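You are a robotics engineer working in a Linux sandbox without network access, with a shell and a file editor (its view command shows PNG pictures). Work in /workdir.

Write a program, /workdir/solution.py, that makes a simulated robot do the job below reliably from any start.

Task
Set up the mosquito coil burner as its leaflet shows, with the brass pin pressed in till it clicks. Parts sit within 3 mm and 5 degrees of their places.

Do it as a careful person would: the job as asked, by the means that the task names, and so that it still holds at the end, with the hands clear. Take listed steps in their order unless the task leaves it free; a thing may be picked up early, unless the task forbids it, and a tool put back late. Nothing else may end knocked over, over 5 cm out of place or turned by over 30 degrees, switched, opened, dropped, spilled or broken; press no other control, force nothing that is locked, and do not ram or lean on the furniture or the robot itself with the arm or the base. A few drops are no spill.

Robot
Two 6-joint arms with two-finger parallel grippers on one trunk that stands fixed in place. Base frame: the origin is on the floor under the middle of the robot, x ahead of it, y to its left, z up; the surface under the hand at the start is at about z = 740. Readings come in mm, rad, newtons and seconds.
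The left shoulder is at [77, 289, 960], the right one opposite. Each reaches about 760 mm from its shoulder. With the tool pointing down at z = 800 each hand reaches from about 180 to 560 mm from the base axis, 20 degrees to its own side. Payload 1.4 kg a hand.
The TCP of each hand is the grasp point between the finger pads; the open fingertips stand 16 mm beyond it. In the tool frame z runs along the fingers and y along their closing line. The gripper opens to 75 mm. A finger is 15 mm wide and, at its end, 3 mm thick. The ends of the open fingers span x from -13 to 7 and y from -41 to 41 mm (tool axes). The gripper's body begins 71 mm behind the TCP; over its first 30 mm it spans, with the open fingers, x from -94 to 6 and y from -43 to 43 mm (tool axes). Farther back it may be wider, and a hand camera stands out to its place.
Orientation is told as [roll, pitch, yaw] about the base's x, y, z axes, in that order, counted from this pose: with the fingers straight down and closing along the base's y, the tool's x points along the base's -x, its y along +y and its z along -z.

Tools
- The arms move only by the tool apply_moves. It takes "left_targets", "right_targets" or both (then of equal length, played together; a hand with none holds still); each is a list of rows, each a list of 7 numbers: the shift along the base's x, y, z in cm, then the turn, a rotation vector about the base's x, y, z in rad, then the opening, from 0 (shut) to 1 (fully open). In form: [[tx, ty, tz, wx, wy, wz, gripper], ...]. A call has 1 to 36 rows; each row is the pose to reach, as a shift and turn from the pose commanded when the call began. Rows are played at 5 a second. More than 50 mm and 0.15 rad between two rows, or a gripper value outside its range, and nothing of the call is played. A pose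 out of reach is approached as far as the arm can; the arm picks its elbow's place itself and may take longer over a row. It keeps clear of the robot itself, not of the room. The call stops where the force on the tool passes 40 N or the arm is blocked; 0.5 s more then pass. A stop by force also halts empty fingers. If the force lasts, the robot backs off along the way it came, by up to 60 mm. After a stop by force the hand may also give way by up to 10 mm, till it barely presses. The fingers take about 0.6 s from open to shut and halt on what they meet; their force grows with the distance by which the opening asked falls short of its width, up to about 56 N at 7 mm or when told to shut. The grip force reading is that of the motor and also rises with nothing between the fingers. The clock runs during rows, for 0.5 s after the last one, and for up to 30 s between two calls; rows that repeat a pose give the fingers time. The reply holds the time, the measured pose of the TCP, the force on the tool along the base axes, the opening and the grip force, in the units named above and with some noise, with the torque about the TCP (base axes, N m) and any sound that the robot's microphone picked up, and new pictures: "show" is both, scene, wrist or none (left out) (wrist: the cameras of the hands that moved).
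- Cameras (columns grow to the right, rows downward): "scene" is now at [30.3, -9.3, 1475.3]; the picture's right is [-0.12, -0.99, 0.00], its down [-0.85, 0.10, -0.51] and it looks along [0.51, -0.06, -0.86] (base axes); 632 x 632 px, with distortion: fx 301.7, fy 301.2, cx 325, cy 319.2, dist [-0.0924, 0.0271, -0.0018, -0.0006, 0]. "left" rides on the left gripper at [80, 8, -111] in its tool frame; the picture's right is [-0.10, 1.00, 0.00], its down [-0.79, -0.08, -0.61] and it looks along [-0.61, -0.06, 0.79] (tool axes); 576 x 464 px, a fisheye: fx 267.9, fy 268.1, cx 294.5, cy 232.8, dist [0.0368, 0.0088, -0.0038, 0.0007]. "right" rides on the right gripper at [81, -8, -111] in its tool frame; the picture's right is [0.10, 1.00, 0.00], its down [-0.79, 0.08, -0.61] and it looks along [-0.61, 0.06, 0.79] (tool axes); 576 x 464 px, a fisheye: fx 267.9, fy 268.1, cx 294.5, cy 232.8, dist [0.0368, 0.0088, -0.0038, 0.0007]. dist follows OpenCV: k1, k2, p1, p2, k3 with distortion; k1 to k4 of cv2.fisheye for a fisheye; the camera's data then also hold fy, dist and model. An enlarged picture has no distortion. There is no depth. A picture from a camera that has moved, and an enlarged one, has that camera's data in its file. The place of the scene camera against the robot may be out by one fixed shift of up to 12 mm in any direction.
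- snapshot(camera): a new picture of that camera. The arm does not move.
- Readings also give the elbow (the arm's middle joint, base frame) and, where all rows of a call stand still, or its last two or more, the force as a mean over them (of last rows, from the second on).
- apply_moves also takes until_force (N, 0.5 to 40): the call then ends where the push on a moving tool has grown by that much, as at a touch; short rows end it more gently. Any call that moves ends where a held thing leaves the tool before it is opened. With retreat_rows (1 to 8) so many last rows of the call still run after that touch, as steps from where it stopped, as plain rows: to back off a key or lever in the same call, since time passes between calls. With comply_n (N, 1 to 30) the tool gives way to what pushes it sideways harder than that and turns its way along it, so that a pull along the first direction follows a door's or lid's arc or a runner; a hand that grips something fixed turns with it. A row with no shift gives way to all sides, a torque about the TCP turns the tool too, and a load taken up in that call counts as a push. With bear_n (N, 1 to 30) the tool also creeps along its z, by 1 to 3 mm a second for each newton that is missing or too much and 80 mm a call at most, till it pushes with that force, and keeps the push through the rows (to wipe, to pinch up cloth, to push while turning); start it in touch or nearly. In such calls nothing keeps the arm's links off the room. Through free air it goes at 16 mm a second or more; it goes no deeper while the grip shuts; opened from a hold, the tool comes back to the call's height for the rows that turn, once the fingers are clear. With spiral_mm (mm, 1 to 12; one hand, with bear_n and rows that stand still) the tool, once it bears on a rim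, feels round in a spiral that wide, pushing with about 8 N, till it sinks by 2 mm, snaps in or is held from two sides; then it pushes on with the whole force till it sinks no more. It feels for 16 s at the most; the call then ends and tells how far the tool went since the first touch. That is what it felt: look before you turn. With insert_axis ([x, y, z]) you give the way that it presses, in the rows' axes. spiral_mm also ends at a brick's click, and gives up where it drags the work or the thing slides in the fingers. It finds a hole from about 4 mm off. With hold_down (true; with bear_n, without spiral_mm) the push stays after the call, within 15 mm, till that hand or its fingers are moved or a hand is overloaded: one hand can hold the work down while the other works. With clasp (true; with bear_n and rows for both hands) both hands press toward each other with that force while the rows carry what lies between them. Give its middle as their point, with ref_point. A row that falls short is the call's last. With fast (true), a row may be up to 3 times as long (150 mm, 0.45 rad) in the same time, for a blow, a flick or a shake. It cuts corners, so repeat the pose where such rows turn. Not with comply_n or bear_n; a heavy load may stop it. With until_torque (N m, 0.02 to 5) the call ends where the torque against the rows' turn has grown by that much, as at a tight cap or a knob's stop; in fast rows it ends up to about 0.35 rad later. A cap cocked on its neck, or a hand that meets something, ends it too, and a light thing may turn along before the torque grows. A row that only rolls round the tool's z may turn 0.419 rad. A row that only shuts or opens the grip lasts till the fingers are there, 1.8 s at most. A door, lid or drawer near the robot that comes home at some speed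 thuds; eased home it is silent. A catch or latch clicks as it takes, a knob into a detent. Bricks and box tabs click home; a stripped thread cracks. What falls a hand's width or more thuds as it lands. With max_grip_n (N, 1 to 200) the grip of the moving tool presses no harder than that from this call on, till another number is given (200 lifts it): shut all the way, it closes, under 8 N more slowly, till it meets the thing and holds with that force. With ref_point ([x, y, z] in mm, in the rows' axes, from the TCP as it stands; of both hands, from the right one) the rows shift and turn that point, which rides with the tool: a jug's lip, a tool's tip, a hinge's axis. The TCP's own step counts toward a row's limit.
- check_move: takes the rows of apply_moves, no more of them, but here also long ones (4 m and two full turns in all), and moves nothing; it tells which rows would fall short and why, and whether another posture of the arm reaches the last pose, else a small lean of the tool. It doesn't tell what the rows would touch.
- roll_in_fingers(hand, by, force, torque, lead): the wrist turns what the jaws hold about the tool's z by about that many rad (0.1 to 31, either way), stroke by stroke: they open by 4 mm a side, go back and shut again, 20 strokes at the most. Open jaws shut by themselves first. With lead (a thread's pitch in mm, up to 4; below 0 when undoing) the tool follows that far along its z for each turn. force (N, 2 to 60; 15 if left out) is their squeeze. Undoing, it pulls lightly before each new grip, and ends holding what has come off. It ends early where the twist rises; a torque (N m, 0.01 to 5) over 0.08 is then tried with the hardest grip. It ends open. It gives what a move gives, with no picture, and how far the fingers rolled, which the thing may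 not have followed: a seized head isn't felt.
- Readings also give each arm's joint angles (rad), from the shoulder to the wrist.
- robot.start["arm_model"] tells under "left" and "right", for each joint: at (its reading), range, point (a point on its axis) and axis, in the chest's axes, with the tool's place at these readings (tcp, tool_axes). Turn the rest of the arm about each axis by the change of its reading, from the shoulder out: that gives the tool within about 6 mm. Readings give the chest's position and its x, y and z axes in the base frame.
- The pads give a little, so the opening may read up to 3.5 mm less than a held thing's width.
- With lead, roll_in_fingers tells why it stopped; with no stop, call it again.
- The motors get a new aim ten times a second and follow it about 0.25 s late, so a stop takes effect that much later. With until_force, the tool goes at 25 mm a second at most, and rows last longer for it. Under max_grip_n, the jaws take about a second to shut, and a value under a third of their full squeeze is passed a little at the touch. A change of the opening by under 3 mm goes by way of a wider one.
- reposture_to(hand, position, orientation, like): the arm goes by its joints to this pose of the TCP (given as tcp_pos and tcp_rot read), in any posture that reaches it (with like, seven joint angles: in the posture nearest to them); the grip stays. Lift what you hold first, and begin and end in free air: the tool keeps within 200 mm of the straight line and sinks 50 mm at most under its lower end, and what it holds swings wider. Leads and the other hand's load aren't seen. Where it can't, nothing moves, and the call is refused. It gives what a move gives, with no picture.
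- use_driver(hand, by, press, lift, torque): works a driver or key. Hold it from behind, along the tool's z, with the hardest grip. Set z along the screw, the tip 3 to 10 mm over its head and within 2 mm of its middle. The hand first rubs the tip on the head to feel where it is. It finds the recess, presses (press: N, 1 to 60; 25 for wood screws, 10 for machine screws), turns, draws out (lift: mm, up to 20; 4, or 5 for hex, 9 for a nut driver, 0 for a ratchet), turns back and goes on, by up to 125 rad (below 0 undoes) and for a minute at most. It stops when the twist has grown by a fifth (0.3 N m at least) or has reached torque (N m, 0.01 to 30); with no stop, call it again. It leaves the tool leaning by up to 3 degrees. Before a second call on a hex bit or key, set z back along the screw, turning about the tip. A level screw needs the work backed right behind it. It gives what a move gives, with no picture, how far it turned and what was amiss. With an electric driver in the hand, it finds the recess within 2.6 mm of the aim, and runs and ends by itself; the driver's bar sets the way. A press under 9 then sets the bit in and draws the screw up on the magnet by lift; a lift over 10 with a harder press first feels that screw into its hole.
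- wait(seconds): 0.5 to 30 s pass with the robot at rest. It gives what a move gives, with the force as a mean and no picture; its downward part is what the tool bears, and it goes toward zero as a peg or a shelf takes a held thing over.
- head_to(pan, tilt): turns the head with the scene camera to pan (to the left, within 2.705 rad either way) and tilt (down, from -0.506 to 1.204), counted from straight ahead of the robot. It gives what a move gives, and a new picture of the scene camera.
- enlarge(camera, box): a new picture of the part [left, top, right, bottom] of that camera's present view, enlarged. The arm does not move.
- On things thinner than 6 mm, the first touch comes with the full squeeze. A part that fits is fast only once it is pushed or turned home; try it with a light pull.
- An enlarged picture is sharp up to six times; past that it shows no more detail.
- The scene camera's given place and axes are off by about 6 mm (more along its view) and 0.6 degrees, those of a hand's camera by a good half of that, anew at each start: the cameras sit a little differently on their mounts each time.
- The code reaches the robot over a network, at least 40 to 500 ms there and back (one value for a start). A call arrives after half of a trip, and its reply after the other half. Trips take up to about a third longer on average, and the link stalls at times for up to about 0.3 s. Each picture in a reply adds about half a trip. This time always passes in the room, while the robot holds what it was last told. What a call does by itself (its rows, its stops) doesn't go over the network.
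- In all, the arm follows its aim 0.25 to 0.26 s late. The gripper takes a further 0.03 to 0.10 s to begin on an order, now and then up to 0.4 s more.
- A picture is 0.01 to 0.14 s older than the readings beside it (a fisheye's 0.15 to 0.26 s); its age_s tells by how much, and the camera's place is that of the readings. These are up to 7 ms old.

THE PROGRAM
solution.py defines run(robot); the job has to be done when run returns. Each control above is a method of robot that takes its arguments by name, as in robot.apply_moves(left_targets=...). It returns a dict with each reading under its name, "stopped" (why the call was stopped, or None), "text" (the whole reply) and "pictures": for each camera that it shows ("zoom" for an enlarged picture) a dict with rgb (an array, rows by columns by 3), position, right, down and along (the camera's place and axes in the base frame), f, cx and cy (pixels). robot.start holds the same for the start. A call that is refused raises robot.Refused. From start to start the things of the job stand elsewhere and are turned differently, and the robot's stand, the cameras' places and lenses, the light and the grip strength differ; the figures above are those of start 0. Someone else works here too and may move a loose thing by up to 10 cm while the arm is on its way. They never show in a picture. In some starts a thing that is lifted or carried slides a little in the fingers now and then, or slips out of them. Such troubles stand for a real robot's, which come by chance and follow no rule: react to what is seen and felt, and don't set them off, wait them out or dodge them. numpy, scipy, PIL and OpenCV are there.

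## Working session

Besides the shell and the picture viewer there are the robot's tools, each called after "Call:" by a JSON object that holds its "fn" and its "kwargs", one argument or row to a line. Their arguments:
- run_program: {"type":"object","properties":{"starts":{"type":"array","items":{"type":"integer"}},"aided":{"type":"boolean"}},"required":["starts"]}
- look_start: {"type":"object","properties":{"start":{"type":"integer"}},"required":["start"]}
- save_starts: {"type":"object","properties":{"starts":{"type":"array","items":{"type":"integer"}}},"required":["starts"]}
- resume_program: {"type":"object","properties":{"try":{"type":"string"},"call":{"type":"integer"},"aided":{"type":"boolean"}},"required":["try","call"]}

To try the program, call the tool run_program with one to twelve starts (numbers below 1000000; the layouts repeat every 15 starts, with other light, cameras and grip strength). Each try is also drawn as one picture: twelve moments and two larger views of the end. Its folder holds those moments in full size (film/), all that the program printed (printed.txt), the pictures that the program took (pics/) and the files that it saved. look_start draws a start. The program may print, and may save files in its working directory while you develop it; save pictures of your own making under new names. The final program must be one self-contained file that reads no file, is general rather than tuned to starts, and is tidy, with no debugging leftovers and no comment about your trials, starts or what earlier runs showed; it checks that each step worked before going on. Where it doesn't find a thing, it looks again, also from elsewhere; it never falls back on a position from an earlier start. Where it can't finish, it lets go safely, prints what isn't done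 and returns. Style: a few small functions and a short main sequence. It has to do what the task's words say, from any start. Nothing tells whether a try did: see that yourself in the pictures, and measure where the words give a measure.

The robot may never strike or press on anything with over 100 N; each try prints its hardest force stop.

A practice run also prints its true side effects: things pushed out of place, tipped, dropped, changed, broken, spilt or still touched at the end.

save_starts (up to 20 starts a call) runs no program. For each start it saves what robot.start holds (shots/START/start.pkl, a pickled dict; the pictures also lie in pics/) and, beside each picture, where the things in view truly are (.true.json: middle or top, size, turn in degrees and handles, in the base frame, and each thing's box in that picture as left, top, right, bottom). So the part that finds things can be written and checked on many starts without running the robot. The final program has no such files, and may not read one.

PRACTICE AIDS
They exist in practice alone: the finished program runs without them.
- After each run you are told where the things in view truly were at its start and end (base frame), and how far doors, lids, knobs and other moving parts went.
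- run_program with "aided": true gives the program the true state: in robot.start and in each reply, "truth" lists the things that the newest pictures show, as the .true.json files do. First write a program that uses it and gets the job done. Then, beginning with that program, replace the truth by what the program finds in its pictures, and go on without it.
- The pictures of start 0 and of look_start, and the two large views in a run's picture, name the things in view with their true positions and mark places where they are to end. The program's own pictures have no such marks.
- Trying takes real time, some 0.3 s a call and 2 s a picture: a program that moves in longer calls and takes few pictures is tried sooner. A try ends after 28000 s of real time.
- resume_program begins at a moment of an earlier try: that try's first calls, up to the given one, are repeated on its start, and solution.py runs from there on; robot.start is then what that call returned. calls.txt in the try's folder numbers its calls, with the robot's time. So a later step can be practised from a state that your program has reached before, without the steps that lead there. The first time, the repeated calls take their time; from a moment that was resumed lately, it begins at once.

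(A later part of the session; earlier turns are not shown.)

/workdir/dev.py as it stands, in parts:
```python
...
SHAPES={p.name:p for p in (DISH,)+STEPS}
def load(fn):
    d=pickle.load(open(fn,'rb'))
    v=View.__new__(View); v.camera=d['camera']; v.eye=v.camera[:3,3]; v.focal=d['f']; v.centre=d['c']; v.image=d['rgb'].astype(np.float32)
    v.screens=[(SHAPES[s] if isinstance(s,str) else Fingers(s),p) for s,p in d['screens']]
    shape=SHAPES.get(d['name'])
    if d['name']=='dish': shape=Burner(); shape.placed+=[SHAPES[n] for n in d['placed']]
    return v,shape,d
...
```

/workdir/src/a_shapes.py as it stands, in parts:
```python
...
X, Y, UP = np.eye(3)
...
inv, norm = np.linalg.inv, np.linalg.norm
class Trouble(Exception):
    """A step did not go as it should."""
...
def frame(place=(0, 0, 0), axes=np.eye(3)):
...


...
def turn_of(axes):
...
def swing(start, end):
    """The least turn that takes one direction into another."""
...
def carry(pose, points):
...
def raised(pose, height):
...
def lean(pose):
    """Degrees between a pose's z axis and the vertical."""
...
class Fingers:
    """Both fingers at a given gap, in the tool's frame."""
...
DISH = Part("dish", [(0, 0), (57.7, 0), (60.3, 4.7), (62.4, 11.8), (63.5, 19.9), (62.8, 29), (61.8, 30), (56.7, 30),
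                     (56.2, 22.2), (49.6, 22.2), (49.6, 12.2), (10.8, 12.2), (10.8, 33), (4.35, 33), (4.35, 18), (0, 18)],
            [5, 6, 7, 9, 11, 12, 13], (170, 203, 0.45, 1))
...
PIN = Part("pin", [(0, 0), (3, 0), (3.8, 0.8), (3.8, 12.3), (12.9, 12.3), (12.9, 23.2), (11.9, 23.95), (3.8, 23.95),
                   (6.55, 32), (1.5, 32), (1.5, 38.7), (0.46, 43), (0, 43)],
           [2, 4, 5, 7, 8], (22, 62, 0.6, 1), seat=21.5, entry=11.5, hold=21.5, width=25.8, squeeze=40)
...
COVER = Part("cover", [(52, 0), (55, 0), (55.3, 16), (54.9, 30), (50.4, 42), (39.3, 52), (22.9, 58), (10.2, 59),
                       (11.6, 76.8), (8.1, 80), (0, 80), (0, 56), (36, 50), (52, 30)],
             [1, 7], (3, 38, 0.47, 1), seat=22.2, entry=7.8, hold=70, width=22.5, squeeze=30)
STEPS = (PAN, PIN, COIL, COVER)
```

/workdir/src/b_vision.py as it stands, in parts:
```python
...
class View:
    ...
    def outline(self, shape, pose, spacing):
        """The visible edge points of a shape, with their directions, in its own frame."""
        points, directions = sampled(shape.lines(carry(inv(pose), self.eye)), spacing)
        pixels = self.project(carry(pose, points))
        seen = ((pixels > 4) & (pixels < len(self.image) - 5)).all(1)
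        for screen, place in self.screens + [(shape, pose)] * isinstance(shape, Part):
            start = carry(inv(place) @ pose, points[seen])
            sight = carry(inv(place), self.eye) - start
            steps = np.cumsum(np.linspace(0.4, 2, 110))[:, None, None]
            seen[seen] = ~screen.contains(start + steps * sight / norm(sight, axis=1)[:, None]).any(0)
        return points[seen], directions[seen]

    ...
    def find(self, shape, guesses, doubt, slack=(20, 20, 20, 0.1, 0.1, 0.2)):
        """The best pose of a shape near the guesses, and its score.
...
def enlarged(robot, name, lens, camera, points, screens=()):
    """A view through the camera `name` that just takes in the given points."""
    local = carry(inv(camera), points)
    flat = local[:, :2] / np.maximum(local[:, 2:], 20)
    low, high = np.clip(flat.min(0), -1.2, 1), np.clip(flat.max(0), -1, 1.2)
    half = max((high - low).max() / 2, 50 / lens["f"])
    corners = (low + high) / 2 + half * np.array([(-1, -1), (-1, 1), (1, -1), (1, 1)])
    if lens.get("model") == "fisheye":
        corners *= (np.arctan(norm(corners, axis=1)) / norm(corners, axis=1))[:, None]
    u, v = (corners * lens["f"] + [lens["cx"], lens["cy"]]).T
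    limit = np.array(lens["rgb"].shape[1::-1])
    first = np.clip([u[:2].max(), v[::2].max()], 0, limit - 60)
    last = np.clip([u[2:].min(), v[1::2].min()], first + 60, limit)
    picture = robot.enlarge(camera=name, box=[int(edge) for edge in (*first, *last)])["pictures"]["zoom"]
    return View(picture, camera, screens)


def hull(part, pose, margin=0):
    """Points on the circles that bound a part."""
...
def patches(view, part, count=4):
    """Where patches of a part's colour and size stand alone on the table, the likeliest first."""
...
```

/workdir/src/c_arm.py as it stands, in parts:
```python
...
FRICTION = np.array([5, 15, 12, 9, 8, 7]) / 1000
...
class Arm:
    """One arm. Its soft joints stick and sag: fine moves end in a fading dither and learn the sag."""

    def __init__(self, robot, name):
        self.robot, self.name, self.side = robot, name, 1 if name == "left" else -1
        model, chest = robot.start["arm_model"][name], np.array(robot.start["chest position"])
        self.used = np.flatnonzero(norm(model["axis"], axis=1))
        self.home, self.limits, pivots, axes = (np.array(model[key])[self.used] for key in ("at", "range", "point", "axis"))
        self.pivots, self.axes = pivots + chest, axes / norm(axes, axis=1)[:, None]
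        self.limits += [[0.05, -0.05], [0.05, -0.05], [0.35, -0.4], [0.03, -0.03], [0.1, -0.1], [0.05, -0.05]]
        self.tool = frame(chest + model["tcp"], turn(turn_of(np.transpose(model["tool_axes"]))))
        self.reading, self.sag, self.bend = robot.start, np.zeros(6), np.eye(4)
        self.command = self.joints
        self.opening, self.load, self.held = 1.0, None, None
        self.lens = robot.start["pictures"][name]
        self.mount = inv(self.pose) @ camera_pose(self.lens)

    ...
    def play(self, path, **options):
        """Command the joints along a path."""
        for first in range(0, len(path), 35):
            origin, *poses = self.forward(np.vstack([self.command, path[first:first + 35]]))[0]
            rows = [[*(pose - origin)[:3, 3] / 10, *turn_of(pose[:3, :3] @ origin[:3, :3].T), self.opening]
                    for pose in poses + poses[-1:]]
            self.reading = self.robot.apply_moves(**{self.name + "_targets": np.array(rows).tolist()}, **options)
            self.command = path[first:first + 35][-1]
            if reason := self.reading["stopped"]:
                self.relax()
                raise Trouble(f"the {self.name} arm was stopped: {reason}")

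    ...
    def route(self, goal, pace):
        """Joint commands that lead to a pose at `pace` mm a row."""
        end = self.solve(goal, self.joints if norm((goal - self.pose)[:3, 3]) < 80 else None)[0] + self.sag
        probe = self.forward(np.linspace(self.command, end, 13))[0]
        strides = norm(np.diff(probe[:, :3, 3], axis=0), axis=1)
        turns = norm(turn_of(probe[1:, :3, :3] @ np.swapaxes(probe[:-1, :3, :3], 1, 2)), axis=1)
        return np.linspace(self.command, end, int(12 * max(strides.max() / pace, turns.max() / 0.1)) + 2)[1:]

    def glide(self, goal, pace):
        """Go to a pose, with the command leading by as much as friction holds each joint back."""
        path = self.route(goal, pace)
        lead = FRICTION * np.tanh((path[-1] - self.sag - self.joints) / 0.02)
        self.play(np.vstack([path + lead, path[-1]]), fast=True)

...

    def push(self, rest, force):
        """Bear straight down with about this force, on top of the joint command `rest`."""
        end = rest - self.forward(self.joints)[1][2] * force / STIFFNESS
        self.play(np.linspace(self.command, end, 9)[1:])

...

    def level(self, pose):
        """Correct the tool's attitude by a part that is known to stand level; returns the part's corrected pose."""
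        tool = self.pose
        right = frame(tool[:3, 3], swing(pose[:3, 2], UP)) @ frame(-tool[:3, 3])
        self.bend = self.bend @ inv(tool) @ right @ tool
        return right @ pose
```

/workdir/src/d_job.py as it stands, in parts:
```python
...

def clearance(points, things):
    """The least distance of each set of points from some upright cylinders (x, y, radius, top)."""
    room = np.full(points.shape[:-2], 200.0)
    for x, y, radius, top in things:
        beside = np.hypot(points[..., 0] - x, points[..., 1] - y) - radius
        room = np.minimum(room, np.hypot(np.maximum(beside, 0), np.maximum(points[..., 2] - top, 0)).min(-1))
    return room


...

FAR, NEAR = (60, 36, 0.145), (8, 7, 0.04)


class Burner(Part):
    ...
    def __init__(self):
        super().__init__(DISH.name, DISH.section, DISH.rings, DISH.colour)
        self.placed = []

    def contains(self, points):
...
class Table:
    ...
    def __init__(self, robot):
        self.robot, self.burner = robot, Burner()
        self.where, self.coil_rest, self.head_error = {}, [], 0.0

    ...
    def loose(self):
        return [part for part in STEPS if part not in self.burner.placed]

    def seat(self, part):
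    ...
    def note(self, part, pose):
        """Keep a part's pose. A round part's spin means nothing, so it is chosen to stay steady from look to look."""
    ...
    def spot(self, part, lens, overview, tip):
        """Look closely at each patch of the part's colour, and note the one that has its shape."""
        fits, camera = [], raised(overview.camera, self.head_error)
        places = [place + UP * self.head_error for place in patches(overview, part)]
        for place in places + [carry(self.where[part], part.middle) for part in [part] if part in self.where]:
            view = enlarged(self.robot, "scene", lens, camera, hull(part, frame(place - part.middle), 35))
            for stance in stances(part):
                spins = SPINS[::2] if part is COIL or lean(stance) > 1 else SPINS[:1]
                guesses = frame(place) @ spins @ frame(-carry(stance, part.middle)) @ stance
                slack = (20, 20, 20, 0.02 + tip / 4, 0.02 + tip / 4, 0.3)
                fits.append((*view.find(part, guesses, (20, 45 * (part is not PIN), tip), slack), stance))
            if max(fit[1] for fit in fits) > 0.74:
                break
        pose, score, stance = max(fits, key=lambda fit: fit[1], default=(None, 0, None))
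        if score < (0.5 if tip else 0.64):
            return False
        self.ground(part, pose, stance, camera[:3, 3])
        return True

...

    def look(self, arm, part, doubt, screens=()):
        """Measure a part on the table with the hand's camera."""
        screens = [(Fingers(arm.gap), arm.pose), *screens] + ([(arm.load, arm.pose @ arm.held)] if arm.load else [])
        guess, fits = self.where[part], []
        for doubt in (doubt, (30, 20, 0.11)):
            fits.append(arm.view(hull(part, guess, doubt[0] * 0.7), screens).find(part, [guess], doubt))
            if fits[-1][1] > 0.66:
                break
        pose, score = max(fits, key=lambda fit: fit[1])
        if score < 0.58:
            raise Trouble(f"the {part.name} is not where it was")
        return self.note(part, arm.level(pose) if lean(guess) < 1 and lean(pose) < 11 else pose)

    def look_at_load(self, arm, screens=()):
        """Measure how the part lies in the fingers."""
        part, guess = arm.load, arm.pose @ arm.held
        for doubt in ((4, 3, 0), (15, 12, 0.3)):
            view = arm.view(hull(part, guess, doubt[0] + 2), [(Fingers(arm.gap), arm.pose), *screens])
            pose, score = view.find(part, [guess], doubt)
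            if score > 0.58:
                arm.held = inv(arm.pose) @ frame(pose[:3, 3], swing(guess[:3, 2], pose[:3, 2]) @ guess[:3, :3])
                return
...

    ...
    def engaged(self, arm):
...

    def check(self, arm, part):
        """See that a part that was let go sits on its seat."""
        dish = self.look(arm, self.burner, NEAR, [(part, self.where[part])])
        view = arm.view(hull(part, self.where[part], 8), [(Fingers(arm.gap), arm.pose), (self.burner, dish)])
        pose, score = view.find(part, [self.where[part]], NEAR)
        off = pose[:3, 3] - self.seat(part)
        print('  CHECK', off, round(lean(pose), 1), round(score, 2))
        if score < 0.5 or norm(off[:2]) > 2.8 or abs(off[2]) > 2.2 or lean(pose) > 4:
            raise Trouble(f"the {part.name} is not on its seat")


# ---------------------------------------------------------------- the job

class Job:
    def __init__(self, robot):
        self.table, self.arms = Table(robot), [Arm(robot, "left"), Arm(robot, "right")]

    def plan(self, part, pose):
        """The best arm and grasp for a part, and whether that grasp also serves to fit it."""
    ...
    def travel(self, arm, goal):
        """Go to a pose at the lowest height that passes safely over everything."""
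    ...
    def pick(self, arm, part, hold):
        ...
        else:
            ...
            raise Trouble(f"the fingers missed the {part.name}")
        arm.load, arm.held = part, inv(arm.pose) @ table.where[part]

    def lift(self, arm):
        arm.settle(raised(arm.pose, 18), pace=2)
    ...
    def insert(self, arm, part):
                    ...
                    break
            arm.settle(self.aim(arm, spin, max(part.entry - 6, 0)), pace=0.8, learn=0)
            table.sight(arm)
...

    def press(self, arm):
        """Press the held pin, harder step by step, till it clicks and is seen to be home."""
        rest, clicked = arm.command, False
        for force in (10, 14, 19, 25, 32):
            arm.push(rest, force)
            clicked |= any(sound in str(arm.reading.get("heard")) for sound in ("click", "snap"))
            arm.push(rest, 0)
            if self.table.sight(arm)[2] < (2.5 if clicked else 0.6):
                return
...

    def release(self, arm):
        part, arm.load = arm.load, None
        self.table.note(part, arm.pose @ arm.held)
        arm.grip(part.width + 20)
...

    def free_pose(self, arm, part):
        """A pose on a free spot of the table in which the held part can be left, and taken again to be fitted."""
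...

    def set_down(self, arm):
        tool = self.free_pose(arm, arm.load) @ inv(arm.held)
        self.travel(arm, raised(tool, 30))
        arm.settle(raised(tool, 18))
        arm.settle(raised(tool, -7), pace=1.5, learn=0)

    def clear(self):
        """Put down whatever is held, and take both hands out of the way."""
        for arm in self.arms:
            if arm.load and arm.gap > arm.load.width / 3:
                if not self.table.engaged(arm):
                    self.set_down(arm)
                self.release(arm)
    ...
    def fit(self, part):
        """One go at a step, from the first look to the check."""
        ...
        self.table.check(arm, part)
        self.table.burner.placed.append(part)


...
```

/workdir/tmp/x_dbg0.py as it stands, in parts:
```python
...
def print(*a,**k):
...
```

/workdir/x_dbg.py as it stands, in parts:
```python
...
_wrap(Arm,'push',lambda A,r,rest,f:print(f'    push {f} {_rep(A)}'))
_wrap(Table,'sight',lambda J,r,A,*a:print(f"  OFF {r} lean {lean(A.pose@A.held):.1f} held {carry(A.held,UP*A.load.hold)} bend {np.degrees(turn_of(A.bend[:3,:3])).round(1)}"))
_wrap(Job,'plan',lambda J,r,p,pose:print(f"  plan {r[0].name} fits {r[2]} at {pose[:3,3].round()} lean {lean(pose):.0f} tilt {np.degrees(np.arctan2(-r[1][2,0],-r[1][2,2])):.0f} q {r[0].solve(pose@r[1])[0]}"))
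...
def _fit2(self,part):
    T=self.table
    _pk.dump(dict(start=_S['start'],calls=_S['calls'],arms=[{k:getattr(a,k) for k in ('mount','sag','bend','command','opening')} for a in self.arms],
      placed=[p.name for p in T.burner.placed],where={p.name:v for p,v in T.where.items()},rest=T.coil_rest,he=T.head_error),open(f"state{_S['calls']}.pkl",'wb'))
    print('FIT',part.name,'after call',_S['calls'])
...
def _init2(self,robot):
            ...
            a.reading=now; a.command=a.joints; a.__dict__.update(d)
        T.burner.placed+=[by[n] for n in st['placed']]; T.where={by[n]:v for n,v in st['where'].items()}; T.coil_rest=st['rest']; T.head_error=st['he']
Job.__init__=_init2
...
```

```bash
cd /workdir && python3 - <<'EOF'
import pickle,glob,numpy as np,re
np.set_printoptions(precision=3,suppress=True)
for run in ('026_start18','026_start17','026_start16'):
  print(run)
  for f in sorted(glob.glob(f'runs/{run}/state*.pkl'),key=lambda s:int(re.findall(r'\d+',s)[-1]))[:7]:
    d=pickle.load(open(f,'rb')); print(d['calls'],[a['sag'] for a in d['arms']])
EOF
sed -n 55,100p runs/026_start18/calls.txt | tr '\n' ';'; cat runs/026_start18/printed.txt | head -5
```

```text
026_start18
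4 [array([0., 0., 0., 0., 0., 0.]), array([0., 0., 0., 0., 0., 0.])]
42 [array([ 0.   , -0.002, -0.014,  0.007,  0.001, -0.   ]), array([0., 0., 0., 0., 0., 0.])]
67 [array([ 0.   , -0.002, -0.014,  0.007,  0.001, -0.   ]), array([ 0.001, -0.008, -0.001, -0.004,  0.002,  0.003])]
97 [array([ 0.   , -0.002, -0.014,  0.007,  0.001, -0.   ]), array([-0.001, -0.004, -0.049,  0.08 , -0.002,  0.001])]
143 [array([-0.   ,  0.002, -0.011,  0.004, -0.003,  0.001]), array([-0.001, -0.004, -0.049,  0.08 , -0.002,  0.001])]
169 [array([-0.   ,  0.002, -0.011,  0.004, -0.003,  0.001]), array([ 0.003,  0.08 , -0.08 ,  0.08 ,  0.008,  0.003])]
194 [array([-0.   ,  0.002, -0.011,  0.004, -0.003,  0.001]), array([ 0.006,  0.078, -0.08 ,  0.08 ,  0.016,  0.006])]
026_start17
4 [array([0., 0., 0., 0., 0., 0.]), array([0., 0., 0., 0., 0., 0.])]
47 [array([ 0.   , -0.004, -0.005, -0.002, -0.002,  0.   ]), array([0., 0., 0., 0., 0., 0.])]
95 [array([ 0.   , -0.004, -0.005, -0.002, -0.002,  0.   ]), array([ 0.   , -0.005, -0.004, -0.003,  0.001, -0.   ])]
131 [array([ 0.   , -0.004, -0.005, -0.002, -0.002,  0.   ]), array([-0.   , -0.005, -0.001, -0.003,  0.002,  0.001])]
171 [array([ 0.   , -0.006, -0.006, -0.005, -0.002,  0.001]), array([-0.   , -0.005, -0.001, -0.003,  0.002,  0.001])]
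204 [array([-0.003,  0.004, -0.002,  0.021,  0.012, -0.005]), array([-0.   , -0.005, -0.001, -0.003,  0.002,  0.001])]
239 [array([-0.002,  0.   ,  0.003,  0.016,  0.019, -0.003]), array([-0.   , -0.005, -0.001, -0.003,  0.002,  0.001])]
026_start16
4 [array([0., 0., 0., 0., 0., 0.]), array([0., 0., 0., 0., 0., 0.])]
52 [array([0., 0., 0., 0., 0., 0.]), array([ 0.001, -0.007, -0.003, -0.005,  0.   , -0.001])]
99 [array([0., 0., 0., 0., 0., 0.]), array([ 0.   , -0.008,  0.003, -0.003,  0.   , -0.001])]
135 [array([0., 0., 0., 0., 0., 0.]), array([ 0.001, -0.005,  0.002, -0.002,  0.001, -0.   ])]
164 [array([ 0.001, -0.006, -0.006, -0.004,  0.002,  0.001]), array([ 0.001, -0.005,  0.002, -0.002,  0.001, -0.   ])]
195 [array([-0.001, -0.005, -0.004, -0.   , -0.   , -0.001]), array([ 0.001, -0.005,  0.002, -0.002,  0.001, -0.   ])]
223 [array([-0.001, -0.001, -0.008,  0.004, -0.001,  0.001]), array([ 0.001, -0.005,  0.002, -0.002,  0.001, -0.   ])]
55 126.3 s enlarge;56 131.1 s apply_moves;57 131.4 s enlarge;58 135.5 s apply_moves;59 135.8 s enlarge;60 138.9 s apply_moves;61 144.4 s apply_moves;62 144.7 s enlarge;63 147.4 s apply_moves;64 148.5 s reposture_to;65 150.5 s apply_moves;66 151.9 s apply_moves;67 158.2 s apply_moves;68 159.5 s head_to;69 160.0 s enlarge;70 160.5 s enlarge;71 161.2 s enlarge;72 162.2 s enlarge;73 163.0 s enlarge;74 169.5 s apply_moves;75 171.0 s apply_moves;76 171.3 s enlarge;77 177.8 s apply_moves;78 178.1 s enlarge;79 183.2 s apply_moves;80 183.6 s enlarge;81 188.5 s apply_moves;82 188.8 s enlarge;83 192.9 s apply_moves;84 193.2 s enlarge;85 196.3 s apply_moves;86 201.7 s apply_moves;87 202.0 s enlarge;88 208.3 s apply_moves;89 215.8 s apply_moves;90 218.0 s apply_moves;91 222.2 s apply_moves;92 229.7 s apply_moves;93 231.3 s apply_moves;94 239.3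 s apply_moves;95 240.6 s apply_moves;96 242.4 s apply_moves;97 250.1 s apply_moves;98 251.4 s head_to;99 251.9 s enlarge;100 252.4 s enlarge;the right arm was stopped: stopped in row 5 (right hand): the held thing left the tool; the commanded pose is now the measured one
the pin needs a new grip
cannot get the fingers round the coil
cannot get the fingers round the coil
cannot get the fingers round the coil
```

```bash
cd /workdir && python3 - <<'EOF'
def edit(p,*pairs):
    s=open(p).read()
    for a,b in pairs:
        if isinstance(a,tuple):
            i=s.index(a[0]); j=s.index(a[1],i) if a[1] else len(s); s=s[:i]+b+s[j:]
        else:
            assert a in s,a
            s=s.replace(a,b)
    open(p,'w').write(s)
open('ed.py','w').write('''def edit(p,*pairs):
    s=open(p).read()
    for a,b in pairs:
        if isinstance(a,tuple):
            i=s.index(a[0]); j=s.index(a[1],i) if a[1] else len(s); s=s[:i]+b+s[j:]
        else:
            assert a in s,a
            s=s.replace(a,b)
    open(p,'w').write(s)
''')
edit('src/a_shapes.py',("(11.6, 76.8), (8.1, 80), (0, 80), (0, 56), (36, 50), (52, 30)],","(11.6, 76.8), (8.1, 80), (0, 80), (0, 0)],"))
edit('src/b_vision.py',
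 ("np.cumsum(np.linspace(0.4, 2, 110))","np.cumsum(np.linspace(0.4, 3.4, 140))"),
 ('half = max((high - low).max() / 2, 50 / lens["f"])','half = max((high - low).max() / 2, 50 / lens["f"], 50 / max(local[:, 2].mean(), 100))'))
edit('src/c_arm.py',
 ('fine moves end in a fading dither and learn the sag."""','fine moves end in a fading dither, and the sag is learnt."""'),
 ("self.reading, self.sag, self.bend = robot.start, np.zeros(6), np.eye(4)","self.reading, self.bend = robot.start, np.eye(4)"),
 ("path[first:first + 35]]))[0]","path[first:first + 35]]))[0] @ inv(self.bend)"),
 ("else None)[0] + self.sag","else None)[0]"),
 (("    def glide","    def push"),'''    def learn(self, stuck):
        """Take what the joints miss their command by, beyond what friction explains, as their sag."""
        joints = self.joints
        self.command = joints + np.clip(self.command - joints, -stuck, stuck)

    def glide(self, goal, pace):
        """Go to a pose, with the command leading by as much as friction holds each joint back."""
        path = self.route(goal, pace)
        lead = FRICTION * np.tanh((path[-1] - self.joints) / 0.02)
        self.play(np.vstack([path + lead, path[-1]]), fast=True)
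        self.learn(1.5 * FRICTION)

    def settle(self, goal, pace=5.0, free=True):
        """Go to a pose with the joints shaken loose; `free` says that the hand should meet nothing."""
        path = self.route(goal, pace)
        swings = np.r_[np.full(len(path), 2.1), np.linspace(2.1, 0.7, 12), 0]
        swings *= (-1) ** np.arange(len(swings))[::-1]
        dither = swings[:, None] * FRICTION * [1, 1, -1, 1, 1, 1]
        self.play(np.vstack([path, np.tile(path[-1], (13, 1))]) + dither, fast=True)
        if free:
            if norm(self.reading[self.name + "_wrist_force"]) > 7:
                raise Trouble(f"the {self.name} hand has met something")
            self.learn(np.minimum(abs(self.command - self.joints) / 2, FRICTION / 3))

'''),
 (("    def level",None),'''    def correct(self, seen, known, part):
        """Bend the tool's pose till a part is seen at its known height, and level if it is; returns the part's pose."""
        tool, wrist = self.pose, carry(self.pose, -UP * 150)
        level = lean(known) < 1 and lean(seen) < 11
        change = frame(wrist, swing(seen[:3, 2], UP) if level else np.eye(3)) @ frame(-wrist)
        change = raised(change, carry(known - change @ seen, part.middle)[2])
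        self.bend = self.bend @ inv(tool) @ change @ tool
        return change @ seen
'''))
edit('src/d_job.py',
 ("        self.placed = []\n","        self.placed = ()\n"),
 ("self.where, self.coil_rest, self.head_error = {}, [], 0.0","self.where, self.coil_rest, self.head_error, self.done = {}, [], 0.0, 0"),
 ("return [part for part in STEPS if part not in self.burner.placed]","return list(STEPS[self.done:])"),
 (("        places = [place + UP","            for stance in"),'''        places = [place + UP * self.head_error for place in patches(overview, part)]
        for place in places + [carry(self.where[part], part.middle) for part in [part] if part in self.where]:
            view = enlarged(self.robot, "scene", lens, camera, hull(part, frame(place - part.middle), 40))
'''),
 ("""                fits.append((*view.find(part, guesses, (20, 45 * (part is not PIN), tip), slack), stance))
""","""                pose, score = view.find(part, guesses, (35, 45 * (part is not PIN), tip), slack)
                fits.append((pose, score - 0.15 * (pose[0, 3] > LEAFLETS), stance))
"""),
 ("FAR, NEAR = (60, 36, 0.145), (8, 7, 0.04)","FAR, NEAR = (60, 36, 0.145), (8, 7, 0.04)\nLEAFLETS = 725"),
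 (("        guess, fits = self.where[part], []","    def look_at_load"),'''        guess, fits = self.where[part], []
        for doubt in (first, (30, 20, 0.11)):
            fits.append(arm.view(hull(part, guess, doubt[0] * 0.7), screens).find(part, [guess], doubt))
            if fits[-1][1] > 0.66:
                break
        pose, score = max(fits, key=lambda fit: fit[1])
        if score < (0.58 if first is FAR else 0.5):
            raise Trouble(f"the {part.name} is not where it was")
        return self.note(part, arm.correct(pose, guess, part))

'''),
 ("def look(self, arm, part, doubt, screens=()):","def look(self, arm, part, first):"),
 ("screens = [(Fingers(arm.gap), arm.pose), *screens] + ([(arm.load","screens = [(Fingers(arm.gap), arm.pose)] + ([(arm.load"),
 ("            if score > 0.58:\n                arm.held","            if score > 0.55:\n                arm.held"),
 (("    def check(","\n\n# ---------------------------------------------------------------- the job"),'''    def check(self, arm, part):
        """See that a part that was let go sits on its seat."""
        dish = self.look(arm, self.burner, NEAR)
        guess = frame(self.seat(part), self.where[part][:3, :3])
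        view = arm.view(hull(part, guess, 8), [(Fingers(arm.gap), arm.pose), (DISH, dish)])
        pose, score = view.find(part, [guess], NEAR)
        off = carry(pose, UP * part.hold) - self.seat(part) - UP * part.hold
        print('  CHECK', off, round(lean(pose), 1), round(score, 2))
        if score < 0.45 or norm(off[:2]) > 4 or off[2] > 4.5 or lean(pose) > 4.5:
            raise Trouble(f"the {part.name} is not on its seat")
'''),
 ("        arm.load, arm.held = part, inv(arm.pose) @ table.where[part]\n","        arm.load, arm.held = part, inv(arm.pose) @ table.where[part]\n        table.burner.placed = STEPS[:table.done]\n"),
 ("learn=0)","free=False)"),
 ("        rest, clicked = arm.command, False\n","        rest = arm.command\n"),
 ("            clicked |= any","            self.clicked |= any"),
 ("(2.5 if clicked else 0.6)","(2.5 if self.clicked else 0.8)"),
 ('[Arm(robot, "left"), Arm(robot, "right")]\n','[Arm(robot, "left"), Arm(robot, "right")]\n        self.clicked = False\n'),
 ("""        part, arm.load = arm.load, None
""","""        self.table.burner.placed = STEPS[:self.table.done + self.table.engaged(arm)]
        part, arm.load = arm.load, None
"""),
 (("    def set_down","    def clear"),'''    def set_down(self, arm):
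        """Lower the held part onto a free spot till the table takes it."""
        tool = self.free_pose(arm, arm.load) @ inv(arm.held)
        self.travel(arm, raised(tool, 40))
        arm.settle(raised(tool, 25))
        for height in range(14, -35, -6):
            arm.settle(raised(tool, height), pace=2, free=False)
            if arm.pose[2, 3] - tool[2, 3] > height + 5:
                break
        arm.settle(raised(arm.pose, -1), free=False)

'''),
 ("        self.table.burner.placed.append(part)\n","        self.table.done += 1\n"),
)
edit('x_dbg.py',("('mount','sag','bend',","('mount','bend',"),("placed=[p.name for p in T.burner.placed],where","placed=[p.name for p in T.burner.placed],done=T.done,where"),
 ("T.burner.placed+=[by[n] for n in st['placed']];","T.burner.placed=tuple(by[n] for n in st['placed']); T.done=st.get('done',len(st['placed']));"),
 ("bend {np.degrees(turn_of(A.bend[:3,:3])).round(1)}","bend {np.degrees(turn_of(A.bend[:3,:3])).round(1)} {A.bend[:3,3].round()}"))
edit('dev.py',("shape.placed+=[SHAPES[n] for n in d['placed']]","shape.placed=[SHAPES[n] for n in d['placed']]"))
EOF
python3 build.py x_dbg.py; python3 t9.py
```

```text
988 lines
ash pan [0.7, 0.72, 0.72, 0.74, 0.75, 0.75, 0.76, 0.76, 0.77, 0.77, 0.79, 0.79, 0.79, 0.79, 0.8, 0.8, 0.8, 0.8, 0.81, 0.82, 0.82, 0.82, 0.82, 0.84]
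burner cover [0.64, 0.75, 0.76, 0.78, 0.78, 0.78, 0.79, 0.79, 0.8, 0.8, 0.8, 0.81, 0.81, 0.82, 0.82, 0.83, 0.83, 0.83, 0.83, 0.83, 0.84, 0.85, 0.85, 0.86]
burner dish [0.82, 0.82, 0.82, 0.83, 0.83, 0.83, 0.83, 0.83, 0.83, 0.84, 0.85, 0.85, 0.85, 0.85, 0.85, 0.85, 0.86, 0.86, 0.86, 0.86, 0.86, 0.86, 0.87, 0.88]
coil pin [0.71, 0.71, 0.75, 0.75, 0.76, 0.77, 0.77, 0.78, 0.79, 0.79, 0.8, 0.8, 0.81, 0.81, 0.81, 0.82, 0.83, 0.83, 0.85, 0.85, 0.85, 0.86, 0.88, 0.88]
mosquito coil [0.84, 0.85, 0.86, 0.87, 0.87, 0.87, 0.88, 0.88, 0.89, 0.89, 0.89, 0.89, 0.89, 0.89, 0.89, 0.9, 0.9, 0.9, 0.9, 0.9, 0.9, 0.9, 0.9, 0.91]
```

Call:
{"fn": "run_program", "kwargs": {
  "starts": [19,20,21,22,23,24]
}}

```text
start 19: the program ran to its end; ended at 431 s after 211 calls; force stops 0; side effects: none; picture: runs/028_start19/film.png
truly, at the start (base frame, mm): burner dish middle [359.0, 15.0, 756.0], turned -29.0 degrees; ash pan middle [502.0, 179.0, 750.0], turned -92.0 degrees; mosquito coil middle [606.0, -127.0, 778.0], turned -98.0 degrees; burner cover middle [660.0, 184.0, 780.0], turned -33.0 degrees; coil pin middle [496.0, -214.0, 761.0], turned -71.0 degrees; coil rest middle [572.0, -122.0, 761.0], turned -98.0 degrees; new drag disc middle [470.0, -430.0, 744.0], turned -90.0 degrees; reel spool middle [610.0, -405.0, 765.0], turned -90.0 degrees
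truly, at the end (base frame, mm): burner dish middle [359.0, 15.0, 756.0], turned -29.0 degrees; ash pan middle [360.0, 15.0, 762.0], turned -114.0 degrees; mosquito coil middle [360.0, 15.0, 795.0], turned -57.0 degrees; burner cover middle [359.0, 16.0, 802.0], turned -67.0 degrees; coil pin middle [360.0, 15.0, 783.0], turned -34.0 degrees; new drag disc middle [470.0, -430.0, 744.0], turned -90.0 degrees
the left arm was stopped: stopped in row 15 (left hand): the held thing left the tool; the commanded pose is now the measured one
the left arm was stopped: stopped in row 7 (left hand): the held thing left the tool; the commanded pose is now the measured one
Done: the burner is set up.

start 20: the program ran to its end; ended at 414 s after 183 calls; force stops 0; side effects: none; picture: runs/028_start20/film.png
truly, at the start (base frame, mm): burner dish middle [447.0, -42.0, 756.0], turned 33.0 degrees; ash pan middle [599.0, 226.0, 750.0], turned 70.0 degrees; mosquito coil middle [556.0, -270.0, 778.0], turned -106.0 degrees; burner cover middle [630.0, 11.0, 780.0], turned 95.0 degrees; coil pin middle [299.0, -199.0, 761.0], turned -167.0 degrees; coil rest middle [522.0, -260.0, 761.0], turned -106.0 degrees
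truly, at the end (base frame, mm): burner dish middle [447.0, -42.0, 756.0], turned 33.0 degrees; ash pan middle [447.0, -43.0, 762.0], turned 31.0 degrees; mosquito coil middle [447.0, -43.0, 795.0], turned -70.0 degrees; burner cover middle [446.0, -42.0, 802.0], turned 81.0 degrees; coil pin middle [447.0, -42.0, 782.0], turned -157.0 degrees; new drag disc middle [470.0, -530.0, 744.0], turned -90.0 degrees; coil rest middle [523.0, -260.0, 761.0], turned -106.0 degrees
the left hand has met something
Done: the burner is set up.

start 21: the program ran to its end; ended at 419 s after 175 calls; force stops 0; side effects: none; picture: runs/028_start21/film.png
truly, at the start (base frame, mm): burner dish middle [400.0, 83.0, 756.0], turned -5.0 degrees; ash pan middle [494.0, 351.0, 750.0], turned -92.0 degrees; mosquito coil middle [498.0, -50.0, 778.0], turned -87.0 degrees; burner cover middle [658.0, -52.0, 780.0], turned -3.0 degrees; coil pin middle [505.0, -199.0, 761.0], turned 96.0 degrees; coil rest middle [463.0, -52.0, 761.0], turned -87.0 degrees; new drag disc middle [470.0, -330.0, 744.0], turned -90.0 degrees
truly, at the end (base frame, mm): burner dish middle [400.0, 83.0, 756.0], turned -5.0 degrees; ash pan middle [401.0, 84.0, 762.0], turned -131.0 degrees; mosquito coil middle [401.0, 84.0, 795.0], turned -58.0 degrees; burner cover middle [401.0, 82.0, 802.0], turned 22.0 degrees; coil pin middle [400.0, 83.0, 782.0], turned 131.0 degrees; new drag disc middle [470.0, -330.0, 744.0], turned -90.0 degrees; scrap tray middle [490.0, -680.0, 751.0], turned -90.0 degrees
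Done: the burner is set up.

start 22: the program ran to its end; ended at 822 s after 296 calls; force stops 0; side effects: none; picture: runs/028_start22/film.png
truly, at the start (base frame, mm): burner dish middle [447.0, 72.0, 756.0], turned 59.0 degrees; ash pan middle [652.0, 34.0, 750.0], turned -28.0 degrees; mosquito coil middle [489.0, -120.0, 778.0], turned -86.0 degrees; burner cover middle [521.0, 356.0, 780.0], turned 94.0 degrees; coil pin middle [530.0, 237.0, 761.0], turned -179.0 degrees; coil rest middle [454.0, -122.0, 761.0], turned -86.0 degrees
truly, at the end (base frame, mm): burner dish middle [384.0, 101.0, 756.0], turned 80.0 degrees; ash pan middle [384.0, 101.0, 762.0], turned -44.0 degrees; mosquito coil middle [366.0, 85.0, 776.0], turned -54.0 degrees; burner cover middle [521.0, 356.0, 780.0], turned 94.0 degrees; coil pin middle [384.0, 101.0, 783.0], turned 55.0 degrees; new drag disc middle [470.0, -380.0, 744.0], turned -90.0 degrees; scrap tray middle [490.0, -730.0, 751.0], turned -90.0 degrees
the left arm was stopped: stopped in row 25 (left hand): the arm was blocked (hand on something outside); the commanded pose is now the measured one
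the left arm was stopped: stopped in row 34 (left hand): the arm was blocked; the commanded pose is now the measured one
the left arm was stopped: stopped in row 1 (left hand): the held thing left the tool; the commanded pose is now the measured one
the coil is not on its seat
the coil is not where it was
the coil is not where it was
the coil is not where it was
the coil is not where it was
the coil is not where it was
the coil is not where it was
the coil is not where it was
the coil is not where it was
Not done, still to be fitted: coil, cover.

start 23: the program ran to its end; ended at 517 s after 213 calls; force stops 0; side effects: none; picture: runs/028_start23/film.png
truly, at the start (base frame, mm): burner dish middle [417.0, 41.0, 756.0], turned -45.0 degrees; ash pan middle [427.0, 251.0, 750.0], turned -119.0 degrees; mosquito coil middle [460.0, -145.0, 778.0], turned -116.0 degrees; burner cover middle [634.0, 256.0, 780.0], turned -43.0 degrees; coil pin middle [569.0, 83.0, 761.0], turned -67.0 degrees; coil rest middle [429.0, -130.0, 761.0], turned -116.0 degrees
truly, at the end (base frame, mm): burner dish middle [418.0, 41.0, 756.0], turned -45.0 degrees; ash pan middle [418.0, 41.0, 762.0], turned -145.0 degrees; mosquito coil middle [417.0, 42.0, 795.0], turned -63.0 degrees; burner cover middle [417.0, 41.0, 802.0], turned -70.0 degrees; new drag disc middle [470.0, -430.0, 744.0], turned -90.0 degrees
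the cover is not where it was
Done: the burner is set up.

start 24: the program ran to its end; ended at 603 s after 288 calls; force stops 0; side effects: none; picture: runs/028_start24/film.png
truly, at the start (base frame, mm): burner dish middle [486.0, 47.0, 756.0], turned -153.0 degrees; ash pan middle [351.0, 210.0, 750.0], turned 178.0 degrees; mosquito coil middle [510.0, -99.0, 778.0], turned -94.0 degrees; burner cover middle [586.0, 313.0, 780.0], turned -141.0 degrees; coil pin middle [610.0, 16.0, 761.0], turned 33.0 degrees; coil rest middle [475.0, -96.0, 761.0], turned -94.0 degrees; new drag disc middle [470.0, -380.0, 744.0], turned -90.0 degrees; reel spool middle [610.0, -355.0, 765.0], turned -90.0 degrees
truly, at the end (base frame, mm): burner dish middle [466.0, 53.0, 756.0], turned -161.0 degrees; ash pan middle [466.0, 52.0, 762.0], turned 157.0 degrees; mosquito coil middle [465.0, 53.0, 795.0], turned -62.0 degrees; burner cover middle [466.0, 53.0, 802.0], turned 177.0 degrees; new drag disc middle [470.0, -380.0, 744.0], turned -90.0 degrees; scrap tray middle [490.0, -730.0, 751.0], turned -90.0 degrees
the left hand has met something
the left arm was stopped: stopped in row 21 (left hand): the arm was blocked; the commanded pose is now the measured one
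the left hand has met something
the left arm was stopped: stopped in row 21 (left hand): the arm was blocked; the commanded pose is now the measured one
the cover is not where it was
the left arm was stopped: stopped in row 21 (left hand): the arm was blocked; the commanded pose is now the measured one
the cover is not where it was
the left arm was stopped: stopped in row 21 (left hand): the arm was blocked; the commanded pose is now the measured one
the left hand has met something
the left arm was stopped: stopped in row 21 (left hand): the arm was blocked; the commanded pose is now the measured one
the cover is not where it was
Done: the burner is set up.
```

```bash
cd /workdir && awk '/FIT cover/{c++} c>=1&&c<=3' runs/028_start24/log.txt | sed 's/  */ /g' | cut -c1-150 | head -90
```

```text
FIT cover after call 152
survey []
 #88 dish 0.88 at [452.8 43.2 740.3] lean 0.4 moved [12.8 1.2 -0.1] 0.3s
 #89 cover 0.85 at [580.8 304.8 731.2] lean 1.5 moved [ 0.8 2.8 14.6] 0.1s
 plan left fits True at [575. 301. 740.] lean 0 tilt 20 q [-0.01 0.94 1.13 0.83 1.53 0.02]
pick ['left', 'cover']
 glide [571.5 301.3 884.4] miss [-0.4 2.1 2.7] F [-2.9 0.5 -0.2] gap 48.6 t 311.6
 #90 cover 0.84 at [608.3 321.7 743.8] lean 1.7 moved [33.5 20.4 3.8] 0.8s
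 settle [608.9 314. 854.4] miss [ 4.8 -0.2 10.3] F [ 1.1 -0.4 0.2] gap 48.6 t 318.3
 #91 cover 0.74 at [628.1 313.9 740.3] lean 1.3 moved [15.8 -0.1 0.3] 0.1s
the left hand has met something
clear []
 glide [548.8 312. 988. ] miss [ -5.4 -0.1 -228.5] F [ 3.4 -0.3 5.3] gap 48.6 t 332.1
 !! call 164 apply_moves heard None stopped stopped in row 21 (left hand): the arm was blocked; the commanded pose is now the measured one
the left arm was stopped: stopped in row 21 (left hand): the arm was blocked; the commanded pose is now the measured one
clear []
FIT cover after call 165
survey []
 #92 dish 0.88 at [452.7 43.2 740. ] lean 0.5 moved [12.7 1.2 -0. ] 0.2s
 #93 cover 0.85 at [580.1 304.5 731.5] lean 1.5 moved [ 2.1 0.5 15. ] 0.1s
 plan left fits True at [574. 301. 740.] lean 0 tilt 20 q [-0. 0.95 1.09 0.9 1.56 0.02]
pick ['left', 'cover']
 glide [571. 301.1 884.4] miss [-2.9 2.1 3.4] F [-1.2 0.2 -0.1] gap 48.6 t 345.6
 #94 cover 0.84 at [618.8 314.3 740.7] lean 1.0 moved [44.4 13.1 0.7] 0.7s
 settle [610.3 313.4 854.4] miss [-2.5 -0.9 -4.4] F [ 2.5 -0.2 0. ] gap 48.6 t 352.6
 #95 cover 0.75 at [619.2 312.6 729.1] lean 2.8 moved [ 5.5 -0.9 -10.9] 0.1s
the left hand has met something
clear []
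 glide [555.2 309.3 992.8] miss [ 6.8 0.4 -208. ] F [-0.6 -1.9 5.9] gap 48.6 t 365.6
 !! call 177 apply_moves heard None stopped stopped in row 21 (left hand): the arm was blocked; the commanded pose is now the measured one
the left arm was stopped: stopped in row 21 (left hand): the arm was blocked; the commanded pose is now the measured one
clear []
FIT cover after call 178
survey []
 #96 dish 0.88 at [452.8 43.2 739.9] lean 0.4 moved [12.8 1.2 -0.1] 0.3s
 #97 cover 0.85 at [581.1 305.1 730.6] lean 1.4 moved [ 1.1 3.1 14. ] 0.1s
 plan left fits True at [575. 301. 740.] lean 0 tilt 20 q [-0. 0.97 1.08 0.92 1.55 0.02]
pick ['left', 'cover']
 glide [571.2 301.3 884.4] miss [1.3 1. 4.1] F [0.5 0.9 0.6] gap 48.6 t 379.2
 #98 cover 0.85 at [627.5 315.3 752.9] lean 3.0 moved [52.9 14. 12.9] 0.8s
 settle [609.7 313.5 854.4] miss [-0.4 -0. -4.7] F [1.4 0.4 0. ] gap 48.6 t 386.1
 #99 cover 0.72 at [605.6 312.3 718.5] lean 5.4 moved [ -7.5 -1.2 -21.5] 0.1s
 settle [627.2 315.1 831.4] miss [-67.9 -2.1 -38.4] F [-1.8 0.6 -0.4] gap 48.6 t 395.1
 #100 cover 0.26 at [622.3 304.7 739.6] lean 4.1 moved [ -8.4 -10.5 -0.4] 0.1s
 #101 cover 0.31 at [644.4 302.9 717.5] lean 11.1 moved [ 13.7 -12.2 -22.5] 0.2s
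the cover is not where it was
clear []
 glide [559.4 313. 997. ] miss [ -19.6 -0.7 -232.7] F [ 1. -0.5 -1.1] gap 48.6 t 397.0
 !! call 192 apply_moves heard None stopped stopped in row 21 (left hand): the arm was blocked; the commanded pose is now the measured one
the left arm was stopped: stopped in row 21 (left hand): the arm was blocked; the commanded pose is now the measured one
clear []
```

```bash
cd /workdir && grep -B22 -A8 'has met' runs/028_start20/log.txt | sed 's/  */ /g' | cut -c1-150; echo ======; ./lg 22 | grep -n -B14 -A6 'was stopped' | head -120
```

```text
 #1 fingers 0.97 at [323.3 85.5 960.8] lean 179.0 moved [ 1.4 -2.5 -2.1] 0.1s
 glide [200. 480. 960.] miss [0.5 0.1 0.1] F [ 0.5 0.5 -0.1] gap 75.0 t 5.1
 #2 fingers 0.95 at [ 249.6 -114. 1031.5] lean 178.6 moved [-0.8 -1.4 8.2] 0.0s
 glide [ 200. -480. 960.] miss [0.1 0.3 0.7] F [ 0.5 0. -0.8] gap 75.0 t 9.6
FIT ash pan after call 4
survey []
 #3 dish 0.87 at [452. -39.1 750.5] lean 0.4 moved [-6. 10.9 5. ] 0.3s
 #4 ash pan 0.83 at [605.8 226.7 742.3] lean 0.4 moved [-2.2 6.7 0.9] 0.2s
 #5 pin 0.83 at [ 305.5 -196.1 730.4] lean 0.8 moved [-0.5 -0.1 0.5] 0.3s
 #6 pin 0.56 at [ 315.1 -205.3 739.9] lean 53.0 moved [25.9 -9.3 1.8] 0.3s
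 #7 pin 0.49 at [ 313. -183.2 727. ] lean 92.6 moved [ 28.5 12.8 -24.5] 0.2s
 #8 pin 0.63 at [ 293.7 -186. 759.7] lean 122.9 moved [ 5.9 10. -3.2] 0.2s
 #9 coil 0.93 at [ 559.1 -268.6 772.6] lean 0.3 moved [-18.9 5.4 23.6] 0.5s
 #10 cover 0.85 at [639.9 12.3 733.4] lean 1.2 moved [-4.1 2.3 21.9] 0.1s
 plan left fits True at [608. 227. 740.] lean 0 tilt 25 q [0.13 1.06 1.11 0.53 1.57 0. ]
pick ['left', 'ash pan']
 glide [603.5 227.9 827.6] miss [-1.6 0.8 2.4] F [-0.3 -0.2 0.3] gap 58.0 t 21.2
 #11 ash pan 0.74 at [654. 253.8 738.9] lean 3.4 moved [46.3 26.4 -1.1] 3.6s
 settle [652.9 241.3 797.6] miss [-28.7 2.6 -25.2] F [-1. -0.7 -0.7] gap 58.0 t 30.4
 #12 ash pan 0.75 at [659.4 240.4 741. ] lean 0.3 moved [ 2.3 -0.3 1. ] 0.1s
 settle [655.4 240. 774.6] miss [-21.5 2. -13. ] F [-1.1 -0.5 0.1] gap 58.0 t 35.0
 #13 ash pan 0.75 at [658.3 239. 739.5] lean 0.2 moved [-1.2 -0.4 -0.5] 0.1s
the left hand has met something
clear []
 glide [637.7 241.8 999.3] miss [-128.8 14.3 -236.7] F [-0.3 -0.4 0.7] gap 58.0 t 43.9
 glide [200. 480. 999.3] miss [ 1.4 -0. 4.4] F [ 0.5 -0.3 -0.3] gap 58.0 t 49.1
 glide [200. 480. 960.] miss [-0.4 -1. 5.2] F [-0.9 0.1 0.6] gap 58.0 t 50.6
FIT ash pan after call 21
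survey []
 #14 dish 0.87 at [452. -39. 740.] lean 0.4 moved [-4. 11. 5.1] 0.3s
 #15 ash pan 0.82 at [526.8 276.1 742.7] lean 0.4 moved [0.8 4.1 1.3] 0.3s
======
1-/workdir/runs/028_start22
2-clear []
3-FIT ash pan after call 4
4-survey []
5- plan left fits True at [645. 34. 740.] lean 0 tilt 45 q [0.36 1.24 0.91 0.27 1.25 -0.33]
6-pick ['left', 'ash pan']
7- settle [659.7 40.8 795.6] miss [-2.4 0.8 -5.4] F [1.3 -0.7 -1.2] gap 58.0 t 31.3
8- settle [665.6 40.2 772.6] miss [-6.8 2.1 -1.9] F [0.7 -0.4 -0.2] gap 58.0 t 36.3
9- !! call 20 apply_moves heard None stopped stopped in row 25 (left hand): the arm was blocked (hand on something outside); the commanded pose is now t
10:the left arm was stopped: stopped in row 25 (left hand): the arm was blocked (hand on something outside); the commanded pose is now the measured one
11-clear []
12-FIT ash pan after call 23
13-survey []
14- plan left fits True at [644. 28. 740.] lean 0 tilt 45 q [0.37 1.29 0.8 0.38 1.25 -0.33]
15-pick ['left', 'ash pan']
16- settle [659.9 33.9 795.6] miss [-14.5 5.5 -20.9] F [2.3 -0.6 0.6] gap 58.0 t 83.7
17- settle [663.6 32.9 772.6] miss [-13.7 4.5 -10.6] F [-2.3 0.2 -0.2] gap 58.0 t 88.8
18- !! call 38 apply_moves heard None stopped stopped in row 34 (left hand): the arm was blocked; the commanded pose is now the measured one
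19:the left arm was stopped: stopped in row 34 (left hand): the arm was blocked; the commanded pose is now the measured one
20-clear []
21- !! call 41 apply_moves heard None stopped stopped in row 1 (left hand): the held thing left the tool; the commanded pose is now the measured one
22:the left arm was stopped: stopped in row 1 (left hand): the held thing left the tool; the commanded pose is now the measured one
23-clear []
24-FIT ash pan after call 45
25-survey []
26- plan left fits True at [484. 162. 740.] lean 0 tilt 10 q [0.31 0.91 1.4 0.72 1.54 0.02]
27-pick ['left', 'ash pan']
28- settle [503.2 164.4 798.3] miss [1.2 0.9 -3.1] F [-0.1 -0.6 -1.2] gap 57.8 t 141.3
```

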